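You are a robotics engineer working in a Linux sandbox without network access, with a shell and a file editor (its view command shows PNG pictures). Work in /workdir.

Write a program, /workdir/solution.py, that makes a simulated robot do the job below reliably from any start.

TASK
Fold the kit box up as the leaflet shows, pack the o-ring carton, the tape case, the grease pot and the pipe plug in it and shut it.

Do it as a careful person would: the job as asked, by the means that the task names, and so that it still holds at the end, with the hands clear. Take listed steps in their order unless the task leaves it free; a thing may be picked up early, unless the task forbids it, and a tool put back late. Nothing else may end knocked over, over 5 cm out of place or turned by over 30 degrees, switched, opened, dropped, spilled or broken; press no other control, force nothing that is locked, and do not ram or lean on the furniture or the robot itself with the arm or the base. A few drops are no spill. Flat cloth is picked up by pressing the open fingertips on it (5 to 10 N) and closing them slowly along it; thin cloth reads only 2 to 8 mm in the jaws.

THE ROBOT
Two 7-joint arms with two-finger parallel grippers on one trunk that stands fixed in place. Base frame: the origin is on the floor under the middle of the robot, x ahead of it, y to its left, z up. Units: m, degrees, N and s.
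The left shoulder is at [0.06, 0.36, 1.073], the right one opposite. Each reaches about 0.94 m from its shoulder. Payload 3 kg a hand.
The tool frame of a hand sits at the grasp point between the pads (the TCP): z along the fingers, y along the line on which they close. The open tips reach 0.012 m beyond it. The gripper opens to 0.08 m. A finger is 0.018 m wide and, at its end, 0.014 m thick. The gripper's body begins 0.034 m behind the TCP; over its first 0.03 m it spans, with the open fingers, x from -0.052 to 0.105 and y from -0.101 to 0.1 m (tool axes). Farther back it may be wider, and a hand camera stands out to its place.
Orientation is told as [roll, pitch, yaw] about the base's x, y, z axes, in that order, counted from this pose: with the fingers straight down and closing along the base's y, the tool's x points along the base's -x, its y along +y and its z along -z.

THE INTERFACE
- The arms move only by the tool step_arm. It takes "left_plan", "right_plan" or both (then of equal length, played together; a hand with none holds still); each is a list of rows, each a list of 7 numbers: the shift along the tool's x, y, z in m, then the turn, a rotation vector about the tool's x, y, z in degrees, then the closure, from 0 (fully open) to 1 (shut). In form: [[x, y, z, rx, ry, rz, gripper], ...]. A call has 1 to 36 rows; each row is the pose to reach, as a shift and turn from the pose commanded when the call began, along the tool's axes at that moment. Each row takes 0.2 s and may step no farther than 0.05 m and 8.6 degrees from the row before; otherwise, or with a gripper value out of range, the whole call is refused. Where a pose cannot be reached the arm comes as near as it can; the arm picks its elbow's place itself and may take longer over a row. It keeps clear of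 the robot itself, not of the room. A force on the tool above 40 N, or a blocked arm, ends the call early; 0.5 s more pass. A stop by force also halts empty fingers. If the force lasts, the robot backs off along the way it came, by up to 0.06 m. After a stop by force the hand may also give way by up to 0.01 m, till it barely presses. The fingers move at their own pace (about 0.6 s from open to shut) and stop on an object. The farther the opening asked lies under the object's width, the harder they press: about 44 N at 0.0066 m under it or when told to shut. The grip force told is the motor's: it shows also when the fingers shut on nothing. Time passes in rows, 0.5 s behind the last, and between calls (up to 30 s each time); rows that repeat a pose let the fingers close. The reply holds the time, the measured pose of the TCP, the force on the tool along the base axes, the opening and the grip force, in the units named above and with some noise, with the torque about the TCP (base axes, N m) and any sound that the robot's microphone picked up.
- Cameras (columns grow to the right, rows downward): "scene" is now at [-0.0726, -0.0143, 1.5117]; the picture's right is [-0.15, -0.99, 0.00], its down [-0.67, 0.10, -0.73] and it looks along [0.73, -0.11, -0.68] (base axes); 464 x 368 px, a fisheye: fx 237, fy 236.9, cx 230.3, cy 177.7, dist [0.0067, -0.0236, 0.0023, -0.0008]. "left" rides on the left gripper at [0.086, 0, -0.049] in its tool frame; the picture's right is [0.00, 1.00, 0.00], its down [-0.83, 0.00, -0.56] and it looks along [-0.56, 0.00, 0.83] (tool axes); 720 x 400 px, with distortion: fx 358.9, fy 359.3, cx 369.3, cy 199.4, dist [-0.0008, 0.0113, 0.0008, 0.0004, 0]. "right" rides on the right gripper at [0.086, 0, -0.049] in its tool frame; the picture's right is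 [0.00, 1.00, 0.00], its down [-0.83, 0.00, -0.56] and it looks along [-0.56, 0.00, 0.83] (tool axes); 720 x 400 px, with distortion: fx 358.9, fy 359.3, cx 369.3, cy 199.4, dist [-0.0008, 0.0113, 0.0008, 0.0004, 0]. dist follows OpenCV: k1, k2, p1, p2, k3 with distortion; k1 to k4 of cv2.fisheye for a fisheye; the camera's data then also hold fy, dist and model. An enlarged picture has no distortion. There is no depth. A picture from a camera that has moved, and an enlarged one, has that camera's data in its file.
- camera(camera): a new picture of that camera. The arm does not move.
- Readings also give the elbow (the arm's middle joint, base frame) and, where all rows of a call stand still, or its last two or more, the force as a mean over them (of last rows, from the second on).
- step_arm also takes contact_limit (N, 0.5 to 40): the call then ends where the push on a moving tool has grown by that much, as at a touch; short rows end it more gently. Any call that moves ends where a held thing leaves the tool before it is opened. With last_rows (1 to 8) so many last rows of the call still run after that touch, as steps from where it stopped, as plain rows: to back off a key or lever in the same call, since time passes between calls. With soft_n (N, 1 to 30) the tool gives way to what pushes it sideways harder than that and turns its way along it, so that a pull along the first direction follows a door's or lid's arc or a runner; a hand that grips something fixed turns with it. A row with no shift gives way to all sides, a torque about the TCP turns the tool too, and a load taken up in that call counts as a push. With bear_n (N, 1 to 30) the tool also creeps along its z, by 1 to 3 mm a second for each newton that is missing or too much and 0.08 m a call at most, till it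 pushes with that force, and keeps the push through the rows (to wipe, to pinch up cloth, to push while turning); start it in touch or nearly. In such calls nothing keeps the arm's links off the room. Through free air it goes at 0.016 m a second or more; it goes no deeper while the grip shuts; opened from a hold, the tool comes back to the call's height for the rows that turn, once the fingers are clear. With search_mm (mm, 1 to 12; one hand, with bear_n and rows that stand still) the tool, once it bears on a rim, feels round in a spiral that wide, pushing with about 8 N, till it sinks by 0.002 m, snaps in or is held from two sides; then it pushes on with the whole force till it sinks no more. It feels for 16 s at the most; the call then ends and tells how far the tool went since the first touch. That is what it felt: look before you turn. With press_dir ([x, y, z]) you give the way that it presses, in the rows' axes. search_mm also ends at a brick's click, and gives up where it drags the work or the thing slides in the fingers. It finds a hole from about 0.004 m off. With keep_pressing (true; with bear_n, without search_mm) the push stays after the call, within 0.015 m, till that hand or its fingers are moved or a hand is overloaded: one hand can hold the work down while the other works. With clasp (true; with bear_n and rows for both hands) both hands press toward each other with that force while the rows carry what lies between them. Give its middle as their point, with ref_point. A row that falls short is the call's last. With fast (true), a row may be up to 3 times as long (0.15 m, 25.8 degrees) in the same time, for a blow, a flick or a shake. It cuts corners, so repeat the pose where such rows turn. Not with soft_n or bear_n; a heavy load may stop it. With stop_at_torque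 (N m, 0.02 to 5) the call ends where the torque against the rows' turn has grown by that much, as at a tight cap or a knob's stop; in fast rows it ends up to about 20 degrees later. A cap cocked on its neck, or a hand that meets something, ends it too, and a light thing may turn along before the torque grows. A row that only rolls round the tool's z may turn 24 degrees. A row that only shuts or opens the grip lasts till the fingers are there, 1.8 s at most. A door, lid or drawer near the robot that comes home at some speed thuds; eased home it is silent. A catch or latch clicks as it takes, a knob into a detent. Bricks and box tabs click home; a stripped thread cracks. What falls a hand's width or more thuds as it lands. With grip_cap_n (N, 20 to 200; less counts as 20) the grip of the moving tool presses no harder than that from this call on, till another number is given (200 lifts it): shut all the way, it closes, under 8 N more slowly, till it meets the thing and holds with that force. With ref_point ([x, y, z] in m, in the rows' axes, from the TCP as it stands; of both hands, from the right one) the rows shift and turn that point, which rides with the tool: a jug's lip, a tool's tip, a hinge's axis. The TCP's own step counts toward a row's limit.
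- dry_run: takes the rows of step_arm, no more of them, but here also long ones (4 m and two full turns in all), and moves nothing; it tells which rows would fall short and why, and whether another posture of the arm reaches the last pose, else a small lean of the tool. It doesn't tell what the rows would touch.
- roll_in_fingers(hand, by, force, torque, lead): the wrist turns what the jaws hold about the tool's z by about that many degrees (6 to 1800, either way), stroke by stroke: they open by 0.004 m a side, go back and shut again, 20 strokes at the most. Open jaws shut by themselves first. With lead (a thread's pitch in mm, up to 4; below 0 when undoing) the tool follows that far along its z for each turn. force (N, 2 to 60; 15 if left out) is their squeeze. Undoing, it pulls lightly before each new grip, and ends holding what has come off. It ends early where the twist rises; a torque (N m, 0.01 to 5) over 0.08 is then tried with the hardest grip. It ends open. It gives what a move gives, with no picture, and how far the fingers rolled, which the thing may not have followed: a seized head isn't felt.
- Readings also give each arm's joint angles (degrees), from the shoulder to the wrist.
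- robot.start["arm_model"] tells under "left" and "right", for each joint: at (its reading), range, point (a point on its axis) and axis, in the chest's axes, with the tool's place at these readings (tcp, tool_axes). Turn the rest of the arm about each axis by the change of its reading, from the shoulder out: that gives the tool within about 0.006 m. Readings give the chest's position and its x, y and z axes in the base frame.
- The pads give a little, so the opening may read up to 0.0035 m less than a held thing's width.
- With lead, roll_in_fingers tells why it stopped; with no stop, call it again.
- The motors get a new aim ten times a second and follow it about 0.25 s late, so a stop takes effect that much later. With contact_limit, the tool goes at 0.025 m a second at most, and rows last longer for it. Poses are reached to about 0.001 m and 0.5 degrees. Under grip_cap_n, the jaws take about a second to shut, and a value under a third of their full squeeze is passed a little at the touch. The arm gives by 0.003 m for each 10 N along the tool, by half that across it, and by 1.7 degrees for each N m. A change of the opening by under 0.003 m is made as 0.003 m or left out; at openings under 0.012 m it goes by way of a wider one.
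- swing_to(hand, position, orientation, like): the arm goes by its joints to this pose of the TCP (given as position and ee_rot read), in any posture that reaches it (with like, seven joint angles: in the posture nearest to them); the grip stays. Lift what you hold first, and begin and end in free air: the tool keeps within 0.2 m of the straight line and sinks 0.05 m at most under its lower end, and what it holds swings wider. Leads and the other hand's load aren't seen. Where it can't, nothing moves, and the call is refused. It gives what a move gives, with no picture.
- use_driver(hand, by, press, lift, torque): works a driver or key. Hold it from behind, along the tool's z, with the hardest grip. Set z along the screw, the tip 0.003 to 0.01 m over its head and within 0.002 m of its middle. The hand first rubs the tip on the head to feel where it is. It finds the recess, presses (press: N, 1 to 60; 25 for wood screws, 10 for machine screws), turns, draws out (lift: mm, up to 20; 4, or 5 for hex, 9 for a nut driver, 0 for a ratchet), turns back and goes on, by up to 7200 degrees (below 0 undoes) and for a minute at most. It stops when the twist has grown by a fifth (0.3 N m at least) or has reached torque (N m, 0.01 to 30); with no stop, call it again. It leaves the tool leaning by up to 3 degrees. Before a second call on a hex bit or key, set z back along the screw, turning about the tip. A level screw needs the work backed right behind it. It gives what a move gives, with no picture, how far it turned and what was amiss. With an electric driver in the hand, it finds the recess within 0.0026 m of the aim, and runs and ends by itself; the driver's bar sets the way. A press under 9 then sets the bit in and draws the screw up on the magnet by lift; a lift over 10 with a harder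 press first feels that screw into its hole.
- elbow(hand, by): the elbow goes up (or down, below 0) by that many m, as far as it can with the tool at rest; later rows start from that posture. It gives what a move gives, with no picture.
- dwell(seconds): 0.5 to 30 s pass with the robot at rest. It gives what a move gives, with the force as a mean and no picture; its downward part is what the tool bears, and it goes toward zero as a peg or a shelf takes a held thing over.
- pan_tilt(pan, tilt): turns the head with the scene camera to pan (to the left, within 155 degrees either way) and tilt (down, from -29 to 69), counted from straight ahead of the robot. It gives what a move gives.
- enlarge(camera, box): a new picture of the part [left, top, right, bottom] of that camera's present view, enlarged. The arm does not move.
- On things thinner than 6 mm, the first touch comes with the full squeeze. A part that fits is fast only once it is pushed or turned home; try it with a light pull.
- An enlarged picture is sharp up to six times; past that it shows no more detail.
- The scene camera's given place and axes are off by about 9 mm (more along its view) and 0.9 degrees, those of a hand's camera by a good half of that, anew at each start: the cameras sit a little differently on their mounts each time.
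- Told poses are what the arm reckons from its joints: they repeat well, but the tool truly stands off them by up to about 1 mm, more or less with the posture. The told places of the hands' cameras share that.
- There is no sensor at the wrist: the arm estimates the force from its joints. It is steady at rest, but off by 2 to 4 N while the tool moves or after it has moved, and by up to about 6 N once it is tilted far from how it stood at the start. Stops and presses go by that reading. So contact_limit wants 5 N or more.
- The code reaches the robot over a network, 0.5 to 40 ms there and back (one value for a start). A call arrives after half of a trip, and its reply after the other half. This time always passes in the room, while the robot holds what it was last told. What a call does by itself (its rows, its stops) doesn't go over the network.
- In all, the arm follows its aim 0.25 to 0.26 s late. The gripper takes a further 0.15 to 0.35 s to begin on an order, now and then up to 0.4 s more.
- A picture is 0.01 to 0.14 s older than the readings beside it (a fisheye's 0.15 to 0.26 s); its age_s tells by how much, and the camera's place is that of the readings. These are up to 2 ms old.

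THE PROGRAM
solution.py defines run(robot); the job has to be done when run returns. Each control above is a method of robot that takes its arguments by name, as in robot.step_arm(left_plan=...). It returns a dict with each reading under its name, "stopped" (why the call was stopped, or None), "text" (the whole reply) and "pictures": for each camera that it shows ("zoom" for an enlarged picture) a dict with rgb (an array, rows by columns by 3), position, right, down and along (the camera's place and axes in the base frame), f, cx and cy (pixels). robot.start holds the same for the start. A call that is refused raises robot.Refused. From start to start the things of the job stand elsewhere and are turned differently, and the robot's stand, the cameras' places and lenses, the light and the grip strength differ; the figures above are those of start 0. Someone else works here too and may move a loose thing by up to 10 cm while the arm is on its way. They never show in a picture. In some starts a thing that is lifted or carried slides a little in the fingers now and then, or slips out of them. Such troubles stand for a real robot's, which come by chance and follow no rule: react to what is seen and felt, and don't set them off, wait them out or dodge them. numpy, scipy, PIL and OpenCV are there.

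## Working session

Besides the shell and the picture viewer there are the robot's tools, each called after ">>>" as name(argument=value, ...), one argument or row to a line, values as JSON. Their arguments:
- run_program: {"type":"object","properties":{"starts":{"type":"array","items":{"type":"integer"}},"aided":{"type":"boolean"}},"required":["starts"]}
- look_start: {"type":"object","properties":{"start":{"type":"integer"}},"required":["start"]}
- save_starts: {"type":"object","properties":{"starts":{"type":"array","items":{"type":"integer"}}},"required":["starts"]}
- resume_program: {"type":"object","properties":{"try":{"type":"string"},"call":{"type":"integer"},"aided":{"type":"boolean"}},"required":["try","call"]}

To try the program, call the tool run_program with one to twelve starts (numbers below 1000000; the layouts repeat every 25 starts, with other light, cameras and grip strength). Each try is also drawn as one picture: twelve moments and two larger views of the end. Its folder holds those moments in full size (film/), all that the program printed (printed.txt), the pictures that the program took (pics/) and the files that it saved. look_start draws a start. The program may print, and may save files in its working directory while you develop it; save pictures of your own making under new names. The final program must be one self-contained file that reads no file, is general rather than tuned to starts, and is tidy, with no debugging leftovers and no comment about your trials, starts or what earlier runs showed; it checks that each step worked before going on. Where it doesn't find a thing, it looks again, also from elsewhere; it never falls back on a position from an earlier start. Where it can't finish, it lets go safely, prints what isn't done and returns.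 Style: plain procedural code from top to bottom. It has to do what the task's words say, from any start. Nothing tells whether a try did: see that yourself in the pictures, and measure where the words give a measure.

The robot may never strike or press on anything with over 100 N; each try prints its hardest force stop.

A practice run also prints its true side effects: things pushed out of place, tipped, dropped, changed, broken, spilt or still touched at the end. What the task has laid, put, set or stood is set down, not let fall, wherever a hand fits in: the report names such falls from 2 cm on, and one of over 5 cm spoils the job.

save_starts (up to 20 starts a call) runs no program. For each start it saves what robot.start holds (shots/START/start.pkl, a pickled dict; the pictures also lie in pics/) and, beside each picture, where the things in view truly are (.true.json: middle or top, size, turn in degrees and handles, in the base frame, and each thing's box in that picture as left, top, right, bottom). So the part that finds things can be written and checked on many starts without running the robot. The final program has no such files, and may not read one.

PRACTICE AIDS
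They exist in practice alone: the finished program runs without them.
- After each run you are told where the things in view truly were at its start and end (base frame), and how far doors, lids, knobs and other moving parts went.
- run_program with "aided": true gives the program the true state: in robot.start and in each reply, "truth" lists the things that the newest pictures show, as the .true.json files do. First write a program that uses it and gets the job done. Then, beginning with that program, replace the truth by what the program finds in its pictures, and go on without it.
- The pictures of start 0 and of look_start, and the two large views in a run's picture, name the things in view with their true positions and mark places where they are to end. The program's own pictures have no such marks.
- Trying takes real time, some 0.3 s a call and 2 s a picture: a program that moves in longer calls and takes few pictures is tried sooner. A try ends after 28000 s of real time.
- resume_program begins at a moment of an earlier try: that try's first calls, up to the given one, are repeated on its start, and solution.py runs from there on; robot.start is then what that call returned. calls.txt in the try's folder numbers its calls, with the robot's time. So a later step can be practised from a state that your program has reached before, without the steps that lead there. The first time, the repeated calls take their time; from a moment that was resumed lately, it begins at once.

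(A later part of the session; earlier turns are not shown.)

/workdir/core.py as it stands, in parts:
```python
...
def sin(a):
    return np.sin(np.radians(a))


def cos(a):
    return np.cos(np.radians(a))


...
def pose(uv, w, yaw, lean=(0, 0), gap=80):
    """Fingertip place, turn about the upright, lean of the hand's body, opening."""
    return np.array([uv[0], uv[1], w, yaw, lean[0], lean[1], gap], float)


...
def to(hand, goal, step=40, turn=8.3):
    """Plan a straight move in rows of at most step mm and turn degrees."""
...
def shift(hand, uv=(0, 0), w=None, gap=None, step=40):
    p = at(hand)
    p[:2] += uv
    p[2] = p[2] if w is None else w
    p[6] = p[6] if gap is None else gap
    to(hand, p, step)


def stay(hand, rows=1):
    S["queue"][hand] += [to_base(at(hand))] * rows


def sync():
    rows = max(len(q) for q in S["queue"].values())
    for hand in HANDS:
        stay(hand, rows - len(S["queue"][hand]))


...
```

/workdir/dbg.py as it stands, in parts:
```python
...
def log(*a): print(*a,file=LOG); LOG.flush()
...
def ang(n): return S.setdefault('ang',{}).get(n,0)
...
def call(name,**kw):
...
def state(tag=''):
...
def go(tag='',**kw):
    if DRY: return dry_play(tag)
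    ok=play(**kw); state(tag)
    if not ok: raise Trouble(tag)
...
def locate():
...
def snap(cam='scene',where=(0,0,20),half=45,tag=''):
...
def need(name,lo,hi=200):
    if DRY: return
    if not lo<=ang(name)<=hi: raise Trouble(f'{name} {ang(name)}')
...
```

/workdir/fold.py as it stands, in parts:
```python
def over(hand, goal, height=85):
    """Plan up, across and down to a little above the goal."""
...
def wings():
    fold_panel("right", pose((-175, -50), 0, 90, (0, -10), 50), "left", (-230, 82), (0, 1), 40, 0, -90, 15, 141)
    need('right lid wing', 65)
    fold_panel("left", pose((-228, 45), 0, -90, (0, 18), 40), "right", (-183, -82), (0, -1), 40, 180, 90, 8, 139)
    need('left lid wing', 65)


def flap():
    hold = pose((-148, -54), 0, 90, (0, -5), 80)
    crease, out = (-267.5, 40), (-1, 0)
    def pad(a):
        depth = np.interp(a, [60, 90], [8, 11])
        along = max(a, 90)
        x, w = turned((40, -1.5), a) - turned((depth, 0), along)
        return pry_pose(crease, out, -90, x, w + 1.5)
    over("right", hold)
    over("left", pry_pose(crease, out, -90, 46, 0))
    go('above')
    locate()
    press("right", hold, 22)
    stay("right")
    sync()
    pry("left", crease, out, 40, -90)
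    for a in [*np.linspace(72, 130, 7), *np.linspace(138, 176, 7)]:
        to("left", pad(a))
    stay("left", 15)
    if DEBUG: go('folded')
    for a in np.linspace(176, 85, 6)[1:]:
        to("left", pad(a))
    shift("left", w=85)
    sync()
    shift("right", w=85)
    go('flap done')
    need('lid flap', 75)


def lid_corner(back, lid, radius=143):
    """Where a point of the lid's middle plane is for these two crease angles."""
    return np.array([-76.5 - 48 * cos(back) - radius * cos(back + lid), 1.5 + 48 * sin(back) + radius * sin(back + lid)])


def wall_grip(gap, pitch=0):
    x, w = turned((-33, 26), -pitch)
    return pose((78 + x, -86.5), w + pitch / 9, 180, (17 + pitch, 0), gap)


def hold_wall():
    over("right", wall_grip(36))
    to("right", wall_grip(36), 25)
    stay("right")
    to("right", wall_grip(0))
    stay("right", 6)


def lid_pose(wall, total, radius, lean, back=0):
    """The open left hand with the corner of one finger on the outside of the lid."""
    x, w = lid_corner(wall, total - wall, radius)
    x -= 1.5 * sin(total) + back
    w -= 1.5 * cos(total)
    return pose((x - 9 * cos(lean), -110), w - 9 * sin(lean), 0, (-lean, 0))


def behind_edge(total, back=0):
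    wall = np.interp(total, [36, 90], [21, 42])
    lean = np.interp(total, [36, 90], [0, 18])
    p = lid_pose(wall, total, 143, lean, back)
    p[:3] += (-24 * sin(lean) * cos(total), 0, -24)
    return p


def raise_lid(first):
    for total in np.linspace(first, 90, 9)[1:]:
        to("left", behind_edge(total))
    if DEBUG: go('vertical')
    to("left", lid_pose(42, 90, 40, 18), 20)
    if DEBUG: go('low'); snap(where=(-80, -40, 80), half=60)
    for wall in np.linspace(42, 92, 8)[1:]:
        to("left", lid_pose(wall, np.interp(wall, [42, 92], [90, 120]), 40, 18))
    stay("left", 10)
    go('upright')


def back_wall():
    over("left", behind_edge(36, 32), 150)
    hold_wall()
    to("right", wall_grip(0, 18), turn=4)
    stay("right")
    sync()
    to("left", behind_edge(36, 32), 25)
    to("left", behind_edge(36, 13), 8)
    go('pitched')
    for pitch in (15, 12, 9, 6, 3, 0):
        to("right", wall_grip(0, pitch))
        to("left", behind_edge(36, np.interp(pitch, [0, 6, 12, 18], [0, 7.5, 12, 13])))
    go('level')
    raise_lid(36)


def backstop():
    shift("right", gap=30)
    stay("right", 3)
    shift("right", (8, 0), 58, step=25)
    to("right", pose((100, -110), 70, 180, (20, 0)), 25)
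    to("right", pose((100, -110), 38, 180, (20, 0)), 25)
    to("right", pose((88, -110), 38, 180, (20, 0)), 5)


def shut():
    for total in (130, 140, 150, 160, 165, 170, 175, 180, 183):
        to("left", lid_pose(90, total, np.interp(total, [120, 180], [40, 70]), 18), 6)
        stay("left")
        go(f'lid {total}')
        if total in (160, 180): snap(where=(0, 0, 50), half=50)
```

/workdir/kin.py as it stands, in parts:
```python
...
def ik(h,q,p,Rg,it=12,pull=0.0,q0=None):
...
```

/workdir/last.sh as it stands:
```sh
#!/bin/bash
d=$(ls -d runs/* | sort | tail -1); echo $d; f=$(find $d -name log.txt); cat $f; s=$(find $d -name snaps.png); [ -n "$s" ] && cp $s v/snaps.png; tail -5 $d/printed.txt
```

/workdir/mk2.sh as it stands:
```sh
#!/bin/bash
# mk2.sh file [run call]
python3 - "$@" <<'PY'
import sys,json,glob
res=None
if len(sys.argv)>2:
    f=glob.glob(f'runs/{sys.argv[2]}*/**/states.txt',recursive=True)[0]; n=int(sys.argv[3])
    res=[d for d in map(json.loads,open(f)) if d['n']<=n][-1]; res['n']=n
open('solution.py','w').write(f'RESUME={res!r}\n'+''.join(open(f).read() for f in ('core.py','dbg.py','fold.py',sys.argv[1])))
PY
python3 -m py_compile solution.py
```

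```bash
cd /workdir && ./last.sh | cut -c1-260
```

```text
runs/043_start15
#65 above t=172 L[-229.4   87.8   84.7] F[ 1.  2. -0.] g80.1 q[ 27 -12  32  -5] R[-175.4  -50.5   85.2] F[-1. -1. -2.] g49.6 q[ 18 -10  14  -2] | LBE=86 LS=89 RBE=86 RS=89 box[-2. -1.  2.] y0 t0
frame [ 621.1 -128.7  -43.1] 8
#68 done t=195 L[-229.7  111.3   84.8] F[-1.  1.  1.] g0.0 q[ 53 -18  40 -97] R[-174.6  -50.7   84.5] F[-1.  0. -2.] g49.6 q[ 19 -10  14  -2] | RLW=76 box[-1.  0.  2.] y0 t0
#69 above t=198 L[-228.5   45.2   85.5] F[-1.  2.  2.] g40.0 q[ 56 -16  37 -94] R[-183.   -88.5   84.9] F[ 0.  1. -2.] g79.5 q[ 37 -17  24 -86] |  box[-1.  0.  2.] y0 t0
frame [ 621.2 -127.5  -42.6] 8
#72 done t=220 L[-228.3   45.2   85.5] F[-1.  2. -0.] g40.0 q[ 56 -16  36 -94] R[-183.5 -112.4   84.8] F[-1.  0. -2.] g0.0 q[23 -4 13 -7] | LLW=72 box[1. 3. 2.] y1 t0
#73 above t=221 L[-273.5   40.4   85.6] F[0. 1. 0.] g80.1 q[ 50 -27  26 -78] R[-147.8  -54.3   84.6] F[-0.  1. -3.] g79.8 q[ 19 -10  22  -6] | FW=89 IW=90 RFE=90 WT=89 box[1. 3. 2.] y1 t0
frame [ 624.2 -125.7  -42.3] 9
#76 flap done t=240 L[-232.8   39.1   85.5] F[ 0.  1. -1.] g80.1 q[ 45 -30  30 -76] R[-148.4  -54.7   84.9] F[-1.  1. -0.] g79.8 q[ 20 -10  22  -6] | LF=97 box[ 2. -1.  2.] y-1 t0
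frame [ 625.1 -128.   -43.1] 9
#77 pitched t=248 L[-260.9 -110.3   78. ] F[-2.  2.  0.] g80.1 q[ 45 -28  31  30] R[ 56.1 -87.3  36.1] F[ 2. -1. -1.] g2.8 q[  37    0   61 -131] | LS=90 box[ 6. -1. 25.] y0 t18
#78 level t=250 L[-248.  -109.9   78.1] F[-3.  2.  2.] g80.1 q[ 44 -29  32  30] R[ 45.9 -87.1  26. ] F[ 2. -0.  0.] g2.8 q[  32   -9   42 -122] | BW=20 lid=15 box[ 1. -0.  2.] y0 t0
#79 upright t=256 L[ -65.6 -110.4   82.9] F[-4.  2.  2.] g80.1 q[ 30 -47  26  39] | BW=90 LBE=90 lid=28 RBE=90 box[ 2. -1.  2.] y0 t0
#80 backstop t=262 L[-133.8 -110.3   80.2] F[ 1.  3. -1.] g80.1 q[ 29 -50  18  45] R[  87.8 -110.7   37.1] F[-1.  0. -1.] g79.5 q[  33   -7   48 -128] | BW=60 LBE=88 lid=15 RBE=87 box[ 3. -2.  1.] y-1 t0
#81 again t=263 L[ -65.4 -110.7   83.3] F[-2.  2.  2.] g80.1 q[ 30 -46  26  38] | BW=90 LBE=90 lid=27 RBE=90 box[ 2. -2.  1.] y0 t0
#82 lid 130 t=264 L[ -58.8 -110.6   82.3] F[-5.  2.  1.] g80.1 q[ 30 -45  26  38] | FW=90 lid=35 box[ 3. -2.  3.] y0 t1
#83 lid 140 t=266 L[ -50.6 -110.1   80.5] F[-10.   2.   4.] g80.1 q[ 29 -45  27  38] | LBE=93 lid=41 RBE=93 box[ 6. -0.  3.] y0 t1
#84 lid 150 t=267 L[ -43.4 -110.4   77.9] F[-22.   1.   7.] g80.1 q[ 29 -45  28  38] | LBE=108 LLW=70 RBE=108 box[13. -0.  2.] y0 t0
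   STOP 85 stopped in row 3 (left hand): the force on the tool passed its limit at 41 N (the readings are from after the stop); the commanded pose is now the measured one
#85 lid 160 t=268 L[ -37.7 -109.1   77.6] F[-3.  3.  3.] g79.8 q[ 27 -46  30  40] | LBE=105 LLW=68 RBE=105 box[18.  1.  2.] y-1 t0
TROUBLE lid 160
real 189
```

```bash
cd /workdir && python3 - <<'E'
s=open('fold.py').read()
s=s.replace("0, -90, 15, 141)","0, -90, 15, 174)").replace("180, 90, 8, 139)","180, 90, 8, 174)").replace("wing', 65)","wing', 88)")
s=s.replace('''    for a in [*np.linspace(72, 130, 7), *np.linspace(138, 176, 7)]:
        to("left", pad(a))
    stay("left", 15)''','''    for a in np.linspace(72, 136, 8):
        to("left", pad(a))
    stay("left", 6)''').replace("np.linspace(176, 85, 6)","np.linspace(136, 65, 5)").replace("need('lid flap', 75)","need('lid flap', 55)")
s=s[:s.index('def shut')]+'''def closing(total):
    return lid_pose(90, total, np.interp(total, [120, 180], [40, 70]), 18)


def shut():
    for total in np.linspace(125, 160, 8):
        to("left", closing(total), 6)
    go('lid 70')
    to("right", pose((112, -110), 38, 180, (20, 0)), 12)
    to("right", pose((112, -20), 58, 180, (20, 0)), 25)
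    to("right", pose((75, -20), 58, 180, (20, 0)), 6)
    stay("right")
    go('tuck'); snap('right')
    for total in (164, 168, 172):
        to("left", closing(total), 3)
        stay("left")
        go(f'lid {total}')
    to("right", pose((112, -20), 65, 180, (20, 0)), 12)
    sync()
    to("left", closing(183), 2.5)
    stay("left", 20)
    go('home')
'''
open('fold.py','w').write(s)
E
cat > e1.py <<'E'
DEBUG=False
def job():
    flap()
    locate()
    back_wall()
    to("left", lid_pose(50, 80, 45, 18, 8), 10); stay("left",2); sync()
    backstop(); go('backstop')
    for wall in np.linspace(50, 92, 7)[1:]:
        to("left", lid_pose(wall, np.interp(wall, [42, 92], [90, 120]), 40, 18))
    shut()
    for w in (53,60,75):
        shift('left',w=w,step=3); stay('left',2); go(f'up{w}')
    shift('left',(-130,0),200); sync(); shift('right',(15,-60),150); go('free')
    for k in range(3): call('dwell',seconds=4); state('later'); log(ang('lid'),ang('back wall'))
    snap(where=(0,0,50),half=50)
E
./mk2.sh e1.py 036 76 && python3 fake.py
```

```text
sim time 71.7
[]
```

>>> resume_program(
  try="036_start15",
  call=76,
  aided=true,
)

```text
start 15: the program ran to its end; ended at 300 s after 23 calls; force stops 0; side effects: none; picture: runs/044_start15/film.png
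truly, at the start (base frame, m): kit box middle [0.621, -0.054, 0.761], turned 53.0 degrees; o-ring carton middle [0.851, -0.284, 0.775], turned -46.0 degrees; kit box inside top [0.62, -0.053, 0.763], turned 53.0 degrees; tape case middle [0.915, -0.352, 0.774], turned -46.0 degrees; grease pot middle [0.791, -0.343, 0.775], turned -46.0 degrees; pipe plug middle [0.856, -0.41, 0.775], turned -31.0 degrees; kit box back wall middle [0.54, 0.006, 0.761], turned to 0.0 degrees (shut 90.0, open 0.0); kit box right side middle [0.687, 0.035, 0.761], turned to -0.0 degrees (shut 90.0, open 0.0); kit box right back ear middle [0.606, 0.095, 0.761], turned to -0.0 degrees (shut 90.0, open 0.0); outlet tailpiece middle [0.753, 0.084, 0.791], turned -159.0 degrees; outlet union nut middle [0.746, 0.101, 0.791], turned 21.0 degrees; clear check valve middle [0.724, 0.158, 0.791], turned 21.0 degrees; kit box front wall middle [0.702, -0.114, 0.761], turned to 0.0 degrees (shut 90.0, open 0.0); kit box lid middle [0.463, 0.063, 0.761], turned to -0.0 degrees (shut 90.0, open 0.0); kit box right lid wing middle [0.521, 0.145, 0.761], turned to 0.0 degrees (shut 90.0, open 0.0); kit box right front ear middle [0.769, -0.026, 0.761], turned to 0.0 degrees (shut 90.0, open 0.0)
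truly, at the end (base frame, m): kit box middle [0.633, -0.134, 0.761], turned 48.0 degrees; o-ring carton middle [0.851, -0.284, 0.775], turned -46.0 degrees; tape case middle [0.915, -0.352, 0.774], turned -46.0 degrees; grease pot middle [0.791, -0.343, 0.775], turned -46.0 degrees; pipe plug middle [0.856, -0.41, 0.775], turned -31.0 degrees; kit box wall top middle [0.688, -0.183, 0.81], turned to 89.2 degrees (shut 90.0, open 0.0); kit box lid flap middle [0.679, -0.176, 0.807], turned to 84.9 degrees (shut 90.0, open 0.0); kit box front wall middle [0.69, -0.185, 0.786], turned to 89.4 degrees (shut 90.0, open 0.0); kit box left lid wing middle [0.577, -0.185, 0.801], turned to 111.3 degrees (shut 90.0, open 0.0); kit box left side middle [0.575, -0.198, 0.786], turned to 89.0 degrees (shut 90.0, open 0.0); kit box lid middle [0.624, -0.125, 0.818], turned to 91.3 degrees (shut 90.0, open 0.0); kit box left back ear middle [0.543, -0.164, 0.786], turned to 172.0 degrees (shut 90.0, open 0.0); kit box back wall middle [0.574, -0.08, 0.785], turned to 81.8 degrees (shut 90.0, open 0.0); kit box right lid wing middle [0.678, -0.073, 0.801], turned to 111.2 degrees (shut 90.0, open 0.0); kit box right side middle [0.691, -0.069, 0.786], turned to 89.0 degrees (shut 90.0, open 0.0); green goods tray middle [0.853, -0.346, 0.766], turned -46.0 degrees
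truly, parts that move: kit box back wall turns from 90 (shut) to 0 (open) degrees: 0 at the start, -2.9 to 83.6 on the way, 81.8 at the end; kit box right side turns from 90 (shut) to 0 (open) degrees: -0 at the start, -0 to 89.2 on the way, 89 at the end; kit box right back ear turns from 90 (shut) to 0 (open) degrees: -0 at the start, -0 to 172 on the way, 172 at the end; kit box front wall turns from 90 (shut) to 0 (open) degrees: 0 at the start, 0 to 89.4 on the way, 89.4 at the end; kit box lid turns from 90 (shut) to 0 (open) degrees: -0 at the start, -1.3 to 93.5 on the way, 91.3 at the end; kit box right lid wing turns from 90 (shut) to 0 (open) degrees: 0 at the start, 0 to 124.6 on the way, 111.2 at the end; kit box right front ear turns from 90 (shut) to 0 (open) degrees: 0 at the start, 0 to 0 on the way, 0 at the end; kit box left lid wing turns from 90 (shut) to 0 (open) degrees: 94.1 at the start, 94.1 to 124.7 on the way, 111.3 at the end
```

```bash
cd /workdir && ./last.sh | cut -c1-260
```

```text
runs/044_start15
#77 above t=226 L[-273.1   40.1   85.6] F[ 0.  2. -2.] g80.1 q[ 50 -28  27 -78] R[-147.6  -54.5   84.6] F[-0. -1.  1.] g79.8 q[19 -9 22 -6] | LBE=86 LLW=94 RBE=86 RLW=94 RS=89 box[0. 3. 2.] y1 t0
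frame [ 623.8 -125.   -42.4] 7
#79 flap done t=241 L[-245.7   39.6   85. ] F[-1.  2.  0.] g80.1 q[ 46 -30  30 -76] R[-147.9  -54.8   83.9] F[-1.  0. -0.] g79.8 q[ 20 -10  22  -6] | LF=66 box[ 2. -1.  2.] y-1 t0
frame [ 625.  -127.1  -42.9] 7
#80 pitched t=249 L[-262.  -109.3   77.6] F[-5.  2.  2.] g80.1 q[ 46 -30  31  31] R[ 56.9 -86.8  36.5] F[ 4.  0. -1.] g2.8 q[  38   -2   61 -130] | BW=-3 LF=92 box[ 7. -0. 26.] y-0 t17
#81 level t=251 L[-247.9 -109.6   78.2] F[-2.  2.  2.] g80.1 q[ 45 -30  32  31] R[ 46.8 -87.6  25.4] F[ 1. -2. -4.] g2.8 q[  34  -10   42 -122] | BW=13 lid=23 LF=71 box[ 2. -1.  2.] y-0 t0
#82 upright t=257 L[ -65. -110.   82.] F[-3.  4.  3.] g80.1 q[ 31 -47  26  40] | BW=54 LBE=161 LLW=105 lid=84 LF=66 RBE=162 RLW=104 box[1. 0. 2.] y-0 t0
#83 backstop t=262 L[-133.7 -109.5   79.6] F[-1.  2. -0.] g80.1 q[ 30 -50  19  45] R[  88.3 -110.1   37.5] F[0. 0. 0.] g79.5 q[  33   -7   48 -128] | BW=31 LBE=92 LLW=94 lid=53 RBE=93 RLW=94 box[ 2. -1.  2.] y-0 t0
#84 lid 70 t=266 L[ -29.5 -110.1   69.3] F[-1.  2.  3.] g80.1 q[ 31 -47  29  37] | BW=82 LBE=171 LLW=104 lid=79 RBE=171 RLW=102 box[1. 0. 1.] y-0 t0
#85 tuck t=269 R[ 75.6 -20.5  57.6] F[ 2. -0. -2.] g79.5 q[  33   -8   55 -122] | BW=79 LLW=102 LF=84 box[3. 1. 1.] y-0 t0
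#87 lid 164 t=270 L[ -26.3 -110.4   71.5] F[-5.  2. 12.] g80.1 q[ 30 -48  29  38] | FW=89 LS=90 LF=90 WT=89 box[6. 1. 1.] y1 t0
#88 lid 168 t=271 L[ -23.  -110.2   63.8] F[-1.  1.  6.] g79.8 q[ 30 -48  30  37] | LBE=172 LLW=105 lid=87 LF=92 RBE=172 RLW=103 box[6. 1. 1.] y1 t0
#89 lid 172 t=272 L[ -20.8 -110.2   60.3] F[-6.  1.  7.] g79.8 q[ 30 -47  30  37] | BW=81 LLW=107 LS=89 lid=90 LF=90 RLW=107 box[6. 1. 1.] y1 t0
#90 home t=279 L[ -14.7 -110.3   54.7] F[-4.  2. 16.] g80.1 q[ 29 -48  30  37] R[111.8 -20.4  64.9] F[-1.  1. -2.] g79.5 q[  32   -8   60 -124] | BW=84 LLW=125 lid=94 LF=85 RLW=125 box[9. 1. 1.] y1 t0
#91 up53 t=281 L[ -14.7 -110.3   55.9] F[-2.  1.  5.] g79.8 q[ 29 -47  30  36] | LLW=124 RLW=124 box[9. 1. 1.] y1 t0
#92 up60 t=282 L[ -15.1 -109.9   60.5] F[-2.  1.  1.] g80.1 q[ 30 -47  30  36] | BW=82 LLW=111 lid=91 RLW=111 box[11.  0.  1.] y1 t0
#93 up75 t=284 L[ -14.9 -110.1   75.2] F[0. 2. 0.] g80.1 q[ 31 -46  31  35] |  box[11.  0.  1.] y1 t0
#94 free t=286 L[-144.9 -109.9  200.4] F[ 0.  3. -1.] g80.1 q[ 49 -29  28  29] R[126.6 -80.9 149.2] F[-1. -0. -1.] g79.5 q[  35   -4   65 -129] |  box[11.  0.  1.] y1 t0
#95 later t=291 L[-145.2 -110.1  200.6] F[ 0.  3. -0.] g80.1 q[ 49 -29  28  29] R[127.2 -80.8 149.4] F[-0.  0. -0.] g79.5 q[  35   -4   65 -129] |  box[11.  0.  1.] y1 t0
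91.3 81.8
#96 later t=295 L[-145.2 -110.1  200.6] F[ 0.  3. -0.] g80.1 q[ 49 -29  28  29] R[127.2 -80.8 149.4] F[-0.  0. -0.] g79.5 q[  35   -4   65 -129] |  box[11.  0.  1.] y1 t0
91.3 81.8
#97 later t=300 L[-145.2 -110.1  200.6] F[ 0.  3. -0.] g80.1 q[ 49 -29  28  29] R[127.2 -80.8 149.4] F[-0.  0. -0.] g79.5 q[  35   -4   65 -129] |  box[11.  0.  1.] y1 t0
91.3 81.8
real 131
```

```bash
cd /workdir && python3 - <<'E'
s=open('fold.py').read()
s=s.replace("np.linspace(72, 136, 8)","np.linspace(72, 153, 10)").replace("np.linspace(136, 65, 5)","np.linspace(153, 72, 5)")
a=s.index('def behind_edge'); b=s.index('def backstop')
s=s[:a]+'''def behind_edge(total, back=0):
    lean = np.interp(total, [36, 70], [10, 18])
    depth = np.interp(total, [36, 60], [16, 22])
    p = lid_pose(total - np.interp(total, [36, 96], [2, 28]), total, 143, lean, back)
    along = max(total, 90 - lean)
    p[:3] += (depth * cos(along), 0, -depth * sin(along))
    return p


def raise_lid(first):
    to("left", behind_edge(first, 14), 25)
    to("left", behind_edge(first), 6)
    for total in np.linspace(first, 96, 10)[1:]:
        to("left", behind_edge(total))
        if DEBUG and 48 < total < 55: stay("left"); go('ramp')
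    if DEBUG: go('vertical')
    to("left", lid_pose(68, 96, 80, 18), 14)
    to("left", lid_pose(74, 98, 45, 18), 14)
    if DEBUG: go('low')
    for wall in (80, 86, 92):
        to("left", lid_pose(wall, np.interp(wall, [74, 92], [98, 120]), 40, 18))


def flap_grip(total, lean, gap=0, out=20):
    bend = min(total / 4, 9)
    x, w = lid_corner(total - bend, bend) + out * np.array([sin(lean), cos(lean)])
    return pose((x, 40), w, -90, (lean, 0), gap)


def back_wall():
    hold_wall()
    over("left", flap_grip(0, -5, 44))
    to("left", flap_grip(0, -5, 44), 25)
    stay("left")
    to("left", flap_grip(0, -5))
    stay("left", 6)
    go('flap held')
    for total in np.linspace(0, 76, 12)[1:]:
        to("left", flap_grip(total, min(0.7 * total - 5, 35)))
    stay("left", 8)
    go('lifted')
    for total in np.linspace(76, 37, 7)[1:]:
        to("left", flap_grip(total, np.interp(total, [37, 76], [32, 35])))
    to("left", flap_grip(37, 32, 40))
    stay("left", 4)
    to("left", flap_grip(37, 32, 40, 62), 20)
    if DEBUG: go('released')
    above = behind_edge(36, 30)
    above[2] = 185
    to("left", above)
    to("left", behind_edge(36, 30), 30)
    raise_lid(36)
    stay("left", 10)
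    go('upright')


'''+s[b:]
open('fold.py','w').write(s)
E
sed -i 's/DEBUG=False/DEBUG=True/' e1.py
./mk2.sh e1.py 036 76 && python3 fake.py
```

```text
sim time 82.10000000000001
[]
```

>>> resume_program(
  try="036_start15",
  call=76,
  aided=true,
)

```text
start 15: the program ran to its end; ended at 311 s after 29 calls; force stops 0; side effects: none; picture: runs/045_start15/film.png
truly, at the start (base frame, m): kit box middle [0.621, -0.054, 0.761], turned 53.0 degrees; o-ring carton middle [0.851, -0.284, 0.775], turned -46.0 degrees; kit box inside top [0.62, -0.053, 0.763], turned 53.0 degrees; tape case middle [0.915, -0.352, 0.774], turned -46.0 degrees; grease pot middle [0.791, -0.343, 0.775], turned -46.0 degrees; pipe plug middle [0.856, -0.41, 0.775], turned -31.0 degrees; kit box back wall middle [0.54, 0.006, 0.761], turned to 0.0 degrees (shut 90.0, open 0.0); kit box right side middle [0.687, 0.035, 0.761], turned to -0.0 degrees (shut 90.0, open 0.0); kit box right back ear middle [0.606, 0.095, 0.761], turned to -0.0 degrees (shut 90.0, open 0.0); outlet tailpiece middle [0.753, 0.084, 0.791], turned -159.0 degrees; outlet union nut middle [0.746, 0.101, 0.791], turned 21.0 degrees; clear check valve middle [0.724, 0.158, 0.791], turned 21.0 degrees; kit box front wall middle [0.702, -0.114, 0.761], turned to 0.0 degrees (shut 90.0, open 0.0); kit box lid middle [0.463, 0.063, 0.761], turned to -0.0 degrees (shut 90.0, open 0.0); kit box right lid wing middle [0.521, 0.145, 0.761], turned to 0.0 degrees (shut 90.0, open 0.0); kit box right front ear middle [0.769, -0.026, 0.761], turned to 0.0 degrees (shut 90.0, open 0.0)
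truly, at the end (base frame, m): kit box middle [0.634, -0.135, 0.761], turned 48.0 degrees; o-ring carton middle [0.851, -0.284, 0.775], turned -46.0 degrees; tape case middle [0.915, -0.352, 0.774], turned -46.0 degrees; grease pot middle [0.791, -0.343, 0.775], turned -46.0 degrees; pipe plug middle [0.856, -0.41, 0.775], turned -31.0 degrees; kit box wall top middle [0.689, -0.184, 0.81], turned to 88.9 degrees (shut 90.0, open 0.0); kit box lid flap middle [0.683, -0.179, 0.797], turned to 89.0 degrees (shut 90.0, open 0.0); kit box front wall middle [0.692, -0.187, 0.786], turned to 89.4 degrees (shut 90.0, open 0.0); kit box left lid wing middle [0.578, -0.193, 0.795], turned to 94.0 degrees (shut 90.0, open 0.0); kit box left side middle [0.577, -0.2, 0.786], turned to 90.2 degrees (shut 90.0, open 0.0); kit box lid middle [0.629, -0.13, 0.813], turned to 90.1 degrees (shut 90.0, open 0.0); kit box left back ear middle [0.54, -0.131, 0.785], turned to 89.4 degrees (shut 90.0, open 0.0); kit box back wall middle [0.576, -0.084, 0.786], turned to 87.2 degrees (shut 90.0, open 0.0); kit box right lid wing middle [0.686, -0.073, 0.795], turned to 93.8 degrees (shut 90.0, open 0.0); kit box right side middle [0.692, -0.071, 0.786], turned to 89.5 degrees (shut 90.0, open 0.0); green goods tray middle [0.853, -0.346, 0.766], turned -46.0 degrees
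truly, parts that move: kit box back wall turns from 90 (shut) to 0 (open) degrees: 0 at the start, 0 to 90.6 on the way, 87.2 at the end; kit box right side turns from 90 (shut) to 0 (open) degrees: -0 at the start, -0 to 89.5 on the way, 89.5 at the end; kit box right back ear turns from 90 (shut) to 0 (open) degrees: -0 at the start, -0 to 90.1 on the way, 89.4 at the end; kit box front wall turns from 90 (shut) to 0 (open) degrees: 0 at the start, 0 to 89.4 on the way, 89.4 at the end; kit box lid turns from 90 (shut) to 0 (open) degrees: -0 at the start, -0.3 to 92.1 on the way, 90.1 at the end; kit box right lid wing turns from 90 (shut) to 0 (open) degrees: 0 at the start, 0 to 93.9 on the way, 93.8 at the end; kit box right front ear turns from 90 (shut) to 0 (open) degrees: 0 at the start, 0 to 0 on the way, 0 at the end; kit box left lid wing turns from 90 (shut) to 0 (open) degrees: 94.1 at the start, 94 to 94.1 on the way, 94 at the end
```

```bash
cd /workdir && ./last.sh | cut -c1-260
```

```text
runs/045_start15
#77 above t=226 L[-273.1   40.1   85.6] F[ 0.  2. -2.] g80.1 q[ 50 -28  27 -78] R[-147.6  -54.5   84.6] F[-0. -1.  1.] g79.8 q[19 -9 22 -6] | LBE=86 LLW=94 RBE=86 RLW=94 RS=89 box[0. 3. 2.] y1 t0
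frame [ 623.8 -125.   -42.4] 7
#78 pry1 t=232 L[-258.    39.3   17.3] F[ 0.  2. -0.] g80.1 q[ 34 -43  23 -66] R[-145.2  -52.8    3.7] F[ 1. -4. 17.] g79.5 q[ 11 -18  13   0] | LF=3 box[4. 1. 2.] y-1 t0
#79 pry2 t=236 L[-247.6   40.2   30.5] F[-7.  2.  3.] g80.1 q[ 37 -40  26 -69] | LF=55 box[ 4. -0.  2.] y-1 t0
#80 folded t=240 L[-202.6   39.5   19.4] F[-1.  1.  5.] g80.1 q[ 35 -41  29 -68] | LF=145 box[4. 1. 2.] y-1 t0
#81 flap done t=242 L[-241.1   39.7   85. ] F[1. 1. 0.] g80.1 q[ 46 -30  30 -76] R[-147.7  -54.6   84.5] F[-1.  0. -2.] g79.8 q[ 20 -10  23  -6] | LF=77 box[ 3. -0.  2.] y-1 t0
frame [ 626.  -126.7  -42.8] 7
#82 flap held t=248 L[-269.3   40.2   21.6] F[-0.  1. -0.] g2.8 q[ 33 -45  18 -66] R[ 45.  -87.1  25.7] F[-1.  0. -1.] g2.8 q[  33  -10   42 -122] | LF=85 box[ 0. -0.  2.] y-0 t0
#83 lifted t=252 L[-119.    40.   202.3] F[-0.  0.  2.] g2.8 q[ 37 -26 113 -84] | BW=64 LBE=88 lid=11 LF=49 RBE=88 box[ 0. -0.  3.] y-0 t1
#84 released t=256 L[-200.2   39.3  162.7] F[-1.  1. -1.] g39.8 q[ 43 -23  91 -80] | BW=24 LBE=87 LF=77 box[ 0. -0.  2.] y-0 t0
#85 ramp t=261 L[-211.6 -110.1  120.8] F[-1.  2.  2.] g79.8 q[ 41 -33  21  34] | BW=43 lid=6 box[ 1. -1.  2.] y-0 t0
#86 vertical t=263 L[ -91.9 -109.9  163.2] F[-2.  1. -0.] g79.8 q[ 37 -36  29  32] | BW=82 LBE=89 lid=9 RBE=89 box[ 1. -1.  2.] y-0 t0
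#87 low t=265 L[ -94.4 -109.9   89.7] F[-2.  2.  1.] g79.8 q[ 29 -44  22  39] | lid=7 box[ 1. -1.  2.] y-0 t0
#88 upright t=268 L[ -65.4 -110.4   83.2] F[-3.  2.  3.] g79.8 q[ 29 -45  25  38] | BW=91 LBE=90 lid=28 RBE=90 box[ 2. -1.  2.] y-0 t0
#89 backstop t=273 L[-133.5 -109.8   80.1] F[ 1.  2. -1.] g79.8 q[ 28 -48  18  44] R[  88.1 -110.1   38. ] F[-1.  0. -1.] g80.1 q[  34   -8   49 -128] | BW=60 LBE=88 lid=14 RBE=87 box[ 1. -1.  2.] y-0 t0
#90 lid 70 t=277 L[ -30.2 -110.1   69.3] F[-1.  4.  1.] g79.8 q[ 28 -44  28  35] | BW=90 LBE=90 lid=68 RBE=90 box[ 2. -0.  1.] y-0 t0
#91 tuck t=280 R[ 74.8 -19.8  57. ] F[ 1. -0. -3.] g80.1 q[  34   -9   56 -121] | lid=66 LF=97 box[ 2. -0.  1.] y-0 t0
#93 lid 164 t=281 L[ -25.3 -110.6   69.5] F[-2.  1.  8.] g79.8 q[ 27 -44  28  35] | FW=89 LS=90 lid=68 LF=106 WT=89 box[ 5. -1.  1.] y-0 t0
#94 lid 168 t=282 L[ -23.4 -110.3   63.4] F[-2.  2.  3.] g79.8 q[ 27 -44  28  35] | lid=76 LF=111 box[ 5. -1.  1.] y-0 t0
#95 lid 172 t=283 L[ -21.2 -110.6   60.8] F[-5.  1.  8.] g79.8 q[ 27 -44  28  35] | lid=78 LF=119 box[ 7. -1.  1.] y1 t0
#96 home t=290 L[ -15.1 -110.4   50.9] F[-4.  2. 12.] g79.8 q[ 26 -44  28  35] R[112.  -20.4  64.8] F[-0.  1. -1.] g80.1 q[  33  -10   60 -123] | lid=92 LF=88 box[12. -1.  1.] y1 t0
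#97 up53 t=292 L[ -15.3 -110.3   53.9] F[-1.  2.  2.] g79.8 q[ 28 -45  29  35] | BW=88 box[12. -1.  1.] y1 t0
#98 up60 t=293 L[ -15.5 -110.6   60. ] F[-0.  2. -0.] g79.8 q[ 28 -44  29  35] | BW=87 lid=90 LF=89 box[12. -1.  1.] y1 t0
#99 up75 t=295 L[ -15.4 -110.6   75. ] F[-0.  3.  1.] g79.8 q[ 29 -44  30  34] |  box[12. -1.  1.] y1 t0
#100 free t=297 L[-145.  -109.9  200.4] F[ 0.  2. -1.] g79.8 q[ 45 -26  27  27] R[126.6 -80.7 149. ] F[-1. -1. -1.] g80.1 q[  36   -5   65 -128] |  box[12. -1.  1.] y1 t0
#101 later t=302 L[-145.2 -110.   200.4] F[-1.  2. -0.] g79.8 q[ 45 -26  27  27] R[126.5 -80.2 149.2] F[-2. -1.  0.] g80.1 q[  36   -5   65 -128] |  box[12. -1.  1.] y1 t0
90.1 87.2
#102 later t=306 L[-145.2 -110.   200.4] F[-1.  2. -0.] g79.8 q[ 45 -26  27  27] R[126.5 -80.2 149.2] F[-2. -1. -0.] g80.1 q[  36   -5   65 -128] |  box[12. -1.  1.] y1 t0
90.1 87.2
#103 later t=311 L[-145.2 -110.   200.4] F[-1.  2. -0.] g79.8 q[ 45 -26  27  27] R[126.5 -80.2 149.2] F[-2. -1.  0.] g80.1 q[  36   -5   65 -128] |  box[12. -1.  1.] y1 t0
90.1 87.2
real 192
```

```bash
cd /workdir
python3 - <<'E'
s=open('fold.py').read()
a=s.index('def behind_edge'); b=s.index('def backstop')
s=s[:a]+'''def raise_lid():
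    """Plan to push the lid up with the side of the left hand, and then the back wall home with a finger."""
    for total in np.linspace(30, 90, 9):
        lean = np.interp(total, [30, 70], [8, 18])
        x, w = lid_corner(total * 0.9, total * 0.1)
        below = np.interp(total, [30, 90], [78, 100])
        to("left", pose((x - 33 * cos(lean) + (below - 33 * sin(lean)) * np.tan(np.radians(lean)), -110), w - below, 0, (-lean, 0)), 22)
        if DEBUG: stay("left"); go(f'ramp {total}')
    for wall in (80, 86, 92):
        to("left", lid_pose(wall, np.interp(wall, [74, 92], [92, 120]), 42, 18), 12)


def flap_grip(total, lean, gap=0, out=20, slide=0):
    bend = min(total / 4, 7)
    x, w = lid_corner(total - bend, bend) + out * np.array([sin(lean), cos(lean)])
    return pose((x + slide, 40), w, -90, (lean, 0), gap)


def back_wall():
    def lift(total, lean):
        slide = np.interp(total, [45, 92], [0, -70])
        to("left", flap_grip(total, lean, slide=slide))
        to("right", wall_grip(0) + (slide, 0, 0, 0, 0, 0, 0))
        sync()
    hold_wall()
    over("left", flap_grip(0, -5, 44))
    to("left", flap_grip(0, -5, 44), 25)
    stay("left")
    to("left", flap_grip(0, -5))
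    stay("left", 6)
    go('flap held')
    for total in np.linspace(0, 92, 14)[1:]:
        lift(total, min(0.7 * total - 5, 40))
    stay("left", 10)
    go('lifted')
    for total in np.linspace(92, 45, 8)[1:]:
        lift(total, np.interp(total, [45, 92], [24, 40]))
    to("left", flap_grip(45, 24, 40))
    stay("left", 4)
    to("left", flap_grip(45, 24, 40, 62), 20)
    if DEBUG: go('released')
    to("left", pose((-285, -110), 195, 0))
    to("left", pose((-285, -110), 20, 0, (-5, 0)), 35)
    raise_lid()
    stay("left", 10)
    go('upright')


'''+s[b:]
a=s.index('def closing')
s=s[:a]+'''def closing(total):
    return lid_pose(90, total, np.interp(total, [120, 160], [42, 85]), 18)


def shut():
    for total in np.linspace(125, 160, 8):
        to("left", closing(total), 8)
    go('lid 70')
    to("right", pose((125, -110), 38, 180, (20, 0)), 15)
    to("right", pose((125, 10), 57, 180, (8, 0)), 30)
    to("right", pose((76, 10), 57, 180, (8, 0)), 7)
    stay("right")
    go('tuck'); snap('right')
    for total in (163, 166, 169):
        to("left", closing(total), 3)
        stay("left")
        go(f'lid {total}')
    to("right", pose((112, 10), 65, 180, (8, 0)), 12)
    sync()
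    to("left", closing(184), 3)
    stay("left", 20)
    go('home')
'''
open('fold.py','w').write(s)
s=open('e1.py').read().replace("    flap()\n","")
open('e1.py','w').write(s)
E
./mk2.sh e1.py 045 81 && python3 fake.py;  cat > t.py <<'E'
import kin, numpy as np
G={'DEBUG':False}; exec(open('core.py').read()+open('fold.py').read(),G); G['S']['frame']=np.array([625.9,-126.6,-42.7])
G['S']['aim']['left']=G['to_base'](G['pose']((-285, -110), 20, 0, (-5, 0))); G['raise_lid']()
q=np.array([20,18,35,136,-25,30,23.])
for p in G['S']['queue']['left']:
    t,R=G['tool'](p); q,e,a=kin.ik('left',q,t,R,60); print(G['to_frame'](p).round(),q.round(),round(e,1))
q=np.array([5,40,37,90,-26,113,-84.]); p=G['flap_grip'](92,40,slide=-70); t,R=G['tool'](G['to_base'](p)); print(kin.ik('left',q,t,R,60))
E
python3 t.py
```

```text
sim time 71.80000000000001
[]
[-265. -110.   17.    0.   -8.   -0.   80.] [ 29.  24.  17. 141. -43.  11.  43.] 0.0
[-257. -110.   26.    0.   -9.   -0.   80.] [ 28.  24.  18. 140. -42.  11.  42.] 0.0
[-249. -110.   34.    0.  -10.   -0.   80.] [ 28.  23.  19. 140. -41.  11.  42.] 0.0
[-240. -110.   42.    0.  -11.    0.   80.] [ 27.  23.  19. 139. -41.  12.  41.] 0.0
[-230. -110.   50.    0.  -12.   -0.   80.] [ 27.  22.  20. 138. -40.  12.  40.] 0.0
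[-220. -110.   57.    0.  -13.    0.   80.] [ 27.  22.  20. 137. -40.  13.  40.] 0.0
[-209. -110.   64.    0.  -14.    0.   80.] [ 26.  22.  21. 135. -39.  13.  40.] 0.0
[-197. -110.   70.    0.  -15.    0.   80.] [ 26.  23.  21. 134. -39.  13.  39.] 0.0
[-186. -110.   75.    0.  -15.    0.   80.] [ 27.  23.  21. 132. -39.  13.  39.] 0.0
[-173. -110.   79.    0.  -16.   -0.   80.] [ 27.  24.  20. 130. -39.  14.  39.] 0.0
[-161. -110.   84.    0.  -17.    0.   80.] [ 27.  25.  20. 128. -39.  14.  39.] 0.0
[-148. -110.   87.    0.  -18.    0.   80.] [ 27.  26.  21. 126. -39.  15.  38.] 0.0
[-136. -110.   89.    0.  -18.   -0.   80.] [ 27.  27.  21. 124. -38.  16.  37.] 0.0
[-124. -110.   91.    0.  -18.   -0.   80.] [ 27.  28.  21. 122. -38.  17.  36.] 0.0
[-111. -110.   92.    0.  -18.   -0.   80.] [ 27.  30.  22. 119. -37.  18.  35.] 0.0
[ -99. -110.   92.    0.  -18.   -0.   80.] [ 27.  31.  22. 116. -37.  20.  34.] 0.0
[ -86. -110.   92.    0.  -18.   -0.   80.] [ 27.  33.  22. 114. -36.  21.  34.] 0.0
[ -87. -110.   87.    0.  -18.   -0.   80.] [ 27.  33.  22. 113. -37.  20.  34.] 0.0
[ -75. -110.   86.    0.  -18.   -0.   80.] [ 28.  35.  22. 111. -36.  22.  33.] 0.0
[ -64. -110.   84.    0.  -18.   -0.   80.] [ 28.  37.  22. 108. -36.  22.  33.] 0.0
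(array([ 19.39637537,  55.99122049,  36.68078177,  52.77174338,
       -26.13129324, 118.78538795, -83.63693706]), np.float64(7.279310657022943e-06), np.float64(1.0116522380314422e-06))
```

>>> resume_program(
  try="045_start15",
  call=81,
  aided=true,
)

```text
start 15: the program ran to its end; ended at 319 s after 30 calls; force stops 0; side effects: none; picture: runs/046_start15/film.png
truly, at the start (base frame, m): kit box middle [0.621, -0.054, 0.761], turned 53.0 degrees; o-ring carton middle [0.851, -0.284, 0.775], turned -46.0 degrees; kit box inside top [0.62, -0.053, 0.763], turned 53.0 degrees; tape case middle [0.915, -0.352, 0.774], turned -46.0 degrees; grease pot middle [0.791, -0.343, 0.775], turned -46.0 degrees; pipe plug middle [0.856, -0.41, 0.775], turned -31.0 degrees; kit box back wall middle [0.54, 0.006, 0.761], turned to 0.0 degrees (shut 90.0, open 0.0); kit box right side middle [0.687, 0.035, 0.761], turned to -0.0 degrees (shut 90.0, open 0.0); kit box right back ear middle [0.606, 0.095, 0.761], turned to -0.0 degrees (shut 90.0, open 0.0); outlet tailpiece middle [0.753, 0.084, 0.791], turned -159.0 degrees; outlet union nut middle [0.746, 0.101, 0.791], turned 21.0 degrees; clear check valve middle [0.724, 0.158, 0.791], turned 21.0 degrees; kit box front wall middle [0.702, -0.114, 0.761], turned to 0.0 degrees (shut 90.0, open 0.0); kit box lid middle [0.463, 0.063, 0.761], turned to -0.0 degrees (shut 90.0, open 0.0); kit box right lid wing middle [0.521, 0.145, 0.761], turned to 0.0 degrees (shut 90.0, open 0.0); kit box right front ear middle [0.769, -0.026, 0.761], turned to 0.0 degrees (shut 90.0, open 0.0)
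truly, at the end (base frame, m): kit box middle [0.626, -0.127, 0.761], turned 49.0 degrees; o-ring carton middle [0.851, -0.284, 0.775], turned -46.0 degrees; tape case middle [0.915, -0.352, 0.774], turned -46.0 degrees; grease pot middle [0.791, -0.343, 0.775], turned -46.0 degrees; pipe plug middle [0.856, -0.41, 0.775], turned -31.0 degrees; kit box wall top middle [0.681, -0.175, 0.81], turned to 88.9 degrees (shut 90.0, open 0.0); kit box lid flap middle [0.675, -0.17, 0.794], turned to 88.1 degrees (shut 90.0, open 0.0); kit box front wall middle [0.683, -0.177, 0.786], turned to 89.4 degrees (shut 90.0, open 0.0); kit box lid middle [0.62, -0.122, 0.811], turned to 91.2 degrees (shut 90.0, open 0.0); kit box left lid wing middle [0.569, -0.185, 0.793], turned to 94.0 degrees (shut 90.0, open 0.0); kit box left side middle [0.568, -0.192, 0.786], turned to 90.1 degrees (shut 90.0, open 0.0); kit box left back ear middle [0.531, -0.123, 0.785], turned to 89.4 degrees (shut 90.0, open 0.0); kit box back wall middle [0.567, -0.075, 0.786], turned to 87.3 degrees (shut 90.0, open 0.0); kit box right lid wing middle [0.676, -0.064, 0.793], turned to 93.8 degrees (shut 90.0, open 0.0); kit box right side middle [0.683, -0.062, 0.786], turned to 89.5 degrees (shut 90.0, open 0.0); green goods tray middle [0.853, -0.346, 0.766], turned -46.0 degrees
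truly, parts that move: kit box back wall turns from 90 (shut) to 0 (open) degrees: 0 at the start, 0 to 90.6 on the way, 87.3 at the end; kit box right side turns from 90 (shut) to 0 (open) degrees: -0 at the start, -0 to 89.5 on the way, 89.5 at the end; kit box right back ear turns from 90 (shut) to 0 (open) degrees: -0 at the start, -0 to 90.5 on the way, 89.4 at the end; kit box front wall turns from 90 (shut) to 0 (open) degrees: 0 at the start, 0 to 89.4 on the way, 89.4 at the end; kit box lid turns from 90 (shut) to 0 (open) degrees: -0 at the start, -0 to 92.2 on the way, 91.2 at the end; kit box right lid wing turns from 90 (shut) to 0 (open) degrees: 0 at the start, 0 to 93.9 on the way, 93.8 at the end; kit box right front ear turns from 90 (shut) to 0 (open) degrees: 0 at the start, 0 to 0 on the way, 0 at the end; kit box left lid wing turns from 90 (shut) to 0 (open) degrees: 94.1 at the start, 94 to 94.1 on the way, 94 at the end
```

```bash
cd /workdir && ./last.sh | cut -c1-260
```

```text
runs/046_start15
frame [ 626.  -126.7  -42.8] 7
#82 flap held t=248 L[-269.4   40.2   21.5] F[-0.  1. -0.] g2.8 q[ 33 -45  18 -66] R[ 45.2 -86.9  25.7] F[-1.  0. -1.] g2.8 q[  33  -10   42 -122] | LBE=86 LLW=94 LF=85 RBE=86 RLW=94 RS=89 box[ 0. -0.  2.] y-0 t0
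#83 lifted t=253 L[-133.4   39.7  209. ] F[-1. -0.  2.] g2.8 q[ 36 -26 119 -84] R[-24.5 -87.   25.5] F[-2. -1. -3.] g2.8 q[  36   -9   36 -116] | BW=81 LBE=89 lid=10 LF=38 RBE=89 box[-69.  -0.   2.] y-0 t1
#84 released t=257 L[-190.5   40.   188.8] F[-0.  0. -0.] g39.8 q[ 46 -22  84 -81] R[ 44.7 -87.2  25.9] F[-2.  1. -2.] g2.8 q[  33   -9   42 -122] | BW=33 LBE=87 LF=70 RBE=87 box[ 0. -0.  2.] y-0 t0
#85 ramp 30.0 t=261 L[-266.4 -110.    16.4] F[ 0.  2. -1.] g79.8 q[ 24 -50  13  48] |  box[-1. -1.  2.] y-0 t0
#86 ramp 37.5 t=262 L[-249.3 -110.5   34.4] F[-0.  2.  1.] g79.8 q[ 26 -49  14  47] |  box[-1. -1.  2.] y-0 t0
#87 ramp 45.0 t=264 L[-230.9 -109.8   50.4] F[0. 1. 0.] g79.8 q[ 27 -47  14  45] | BW=40 box[-1. -1.  2.] y-0 t0
#88 ramp 52.5 t=265 L[-209.3 -110.    63.8] F[-1.  2.  1.] g79.8 q[ 28 -46  15  44] | BW=47 box[-1. -1.  2.] y-0 t0
#89 ramp 60.0 t=266 L[-185.8 -109.7   74.7] F[-1.  2. -0.] g79.8 q[ 27 -46  15  43] | BW=54 lid=3 box[-1. -1.  2.] y-0 t0
#90 ramp 67.5 t=267 L[-160.8 -110.7   84.1] F[-0.  2.  2.] g79.8 q[ 27 -46  16  43] | BW=60 lid=4 box[-1. -1.  2.] y-0 t0
#91 ramp 75.0 t=268 L[-135.7 -110.2   89.1] F[-2.  3.  1.] g79.8 q[ 27 -45  18  42] | BW=67 lid=5 box[-1. -1.  2.] y-0 t0
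#92 ramp 82.5 t=269 L[-111.4 -110.2   92. ] F[-1.  3. -0.] g79.8 q[ 28 -43  20  39] | BW=74 lid=6 box[-1. -1.  2.] y-0 t0
#93 ramp 90.0 t=270 L[ -86.8 -110.2   91.5] F[-1.  2.  0.] g79.8 q[ 28 -42  23  37] | BW=87 LBE=89 RBE=89 box[ 1. -1.  2.] y-0 t0
#94 upright t=273 L[ -64.6 -110.3   84. ] F[-4.  3.  1.] g79.8 q[ 27 -42  25  36] | BW=91 lid=28 box[ 2. -0.  2.] y-0 t0
#95 backstop t=279 L[-133.5 -110.1   79.8] F[1. 2. 1.] g79.8 q[ 25 -46  17  42] R[  88.5 -110.2   37.2] F[ 0. -0. -1.] g80.1 q[  33   -8   49 -128] | BW=60 LBE=88 lid=15 RBE=87 box[ 1. -1.  2.] y-0 t0
#96 lid 70 t=283 L[  -6.1 -110.2   77.8] F[-0.  2.  2.] g79.8 q[ 28 -41  31  32] | BW=90 LBE=90 lid=69 RBE=90 box[ 0. -0.  1.] y1 t0
#97 tuck t=288 R[76.4  9.4 56.4] F[ 0.  1. -3.] g80.1 q[ 67 -60  66 -92] | lid=68 LF=98 box[ 0. -0.  1.] y1 t0
#99 lid 163 t=289 L[  -4.4 -110.5   74.1] F[-1.  1.  3.] g79.8 q[ 27 -41  31  32] | FW=89 LS=90 lid=72 LF=100 WT=89 box[ 0. -0.  1.] y1 t0
#100 lid 166 t=290 L[  -3.2 -110.5   68.7] F[-1.  2.  1.] g79.8 q[ 27 -41  31  32] | lid=77 LF=97 box[-1. -1.  1.] y1 t0
#101 lid 169 t=291 L[  -1.7 -110.    65.1] F[-2.  1.  3.] g79.8 q[ 27 -41  30  32] | lid=80 box[-1. -0.  1.] y2 t0
#102 home t=298 L[   0.  -110.1   49.5] F[-3.  4. 13.] g80.1 q[ 25 -42  30  33] R[111.6   9.7  64.9] F[ 2.  1. -2.] g80.1 q[ 66 -58  69 -96] | lid=92 LF=88 box[-1. -1.  1.] y2 t0
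#103 up53 t=300 L[  -0.9 -109.8   53.5] F[-1.  1.  1.] g79.8 q[ 26 -41  30  32] | BW=88 RBE=89 box[ 0. -0.  1.] y2 t0
#104 up60 t=301 L[  -0.6 -110.1   60.1] F[-0.  1. -0.] g79.8 q[ 26 -41  30  32] | lid=91 box[ 0. -0.  1.] y2 t0
#105 up75 t=303 L[  -0.2 -110.4   74.8] F[0. 3. 1.] g79.8 q[ 27 -40  31  31] |  box[ 0. -0.  1.] y2 t0
#106 free t=305 L[-130.  -110.3  200.3] F[0. 3. 0.] g79.8 q[ 42 -27  29  27] R[127.  -50.4 149.3] F[-2.  1. -2.] g80.1 q[ 75 -54  73 -98] |  box[ 0. -0.  1.] y2 t0
#107 later t=310 L[-130.  -110.1  200.5] F[-0.  2.  0.] g79.8 q[ 42 -27  29  27] R[127.  -50.5 149.6] F[-1.  1. -1.] g80.1 q[ 75 -54  73 -98] |  box[ 0. -0.  1.] y2 t0
91.2 87.3
#108 later t=314 L[-130.1 -110.1  200.5] F[-0.  2.  0.] g79.8 q[ 42 -27  29  27] R[127.  -50.5 149.6] F[-1.  1. -1.] g80.1 q[ 75 -54  73 -98] |  box[ 0. -0.  1.] y2 t0
91.2 87.3
#109 later t=319 L[-130.1 -110.1  200.5] F[-0.  2.  0.] g79.8 q[ 42 -27  29  27] R[127.  -50.5 149.6] F[-1.  1. -1.] g80.1 q[ 75 -54  73 -98] |  box[ 0. -0.  1.] y2 t0
91.2 87.3
real 198
```

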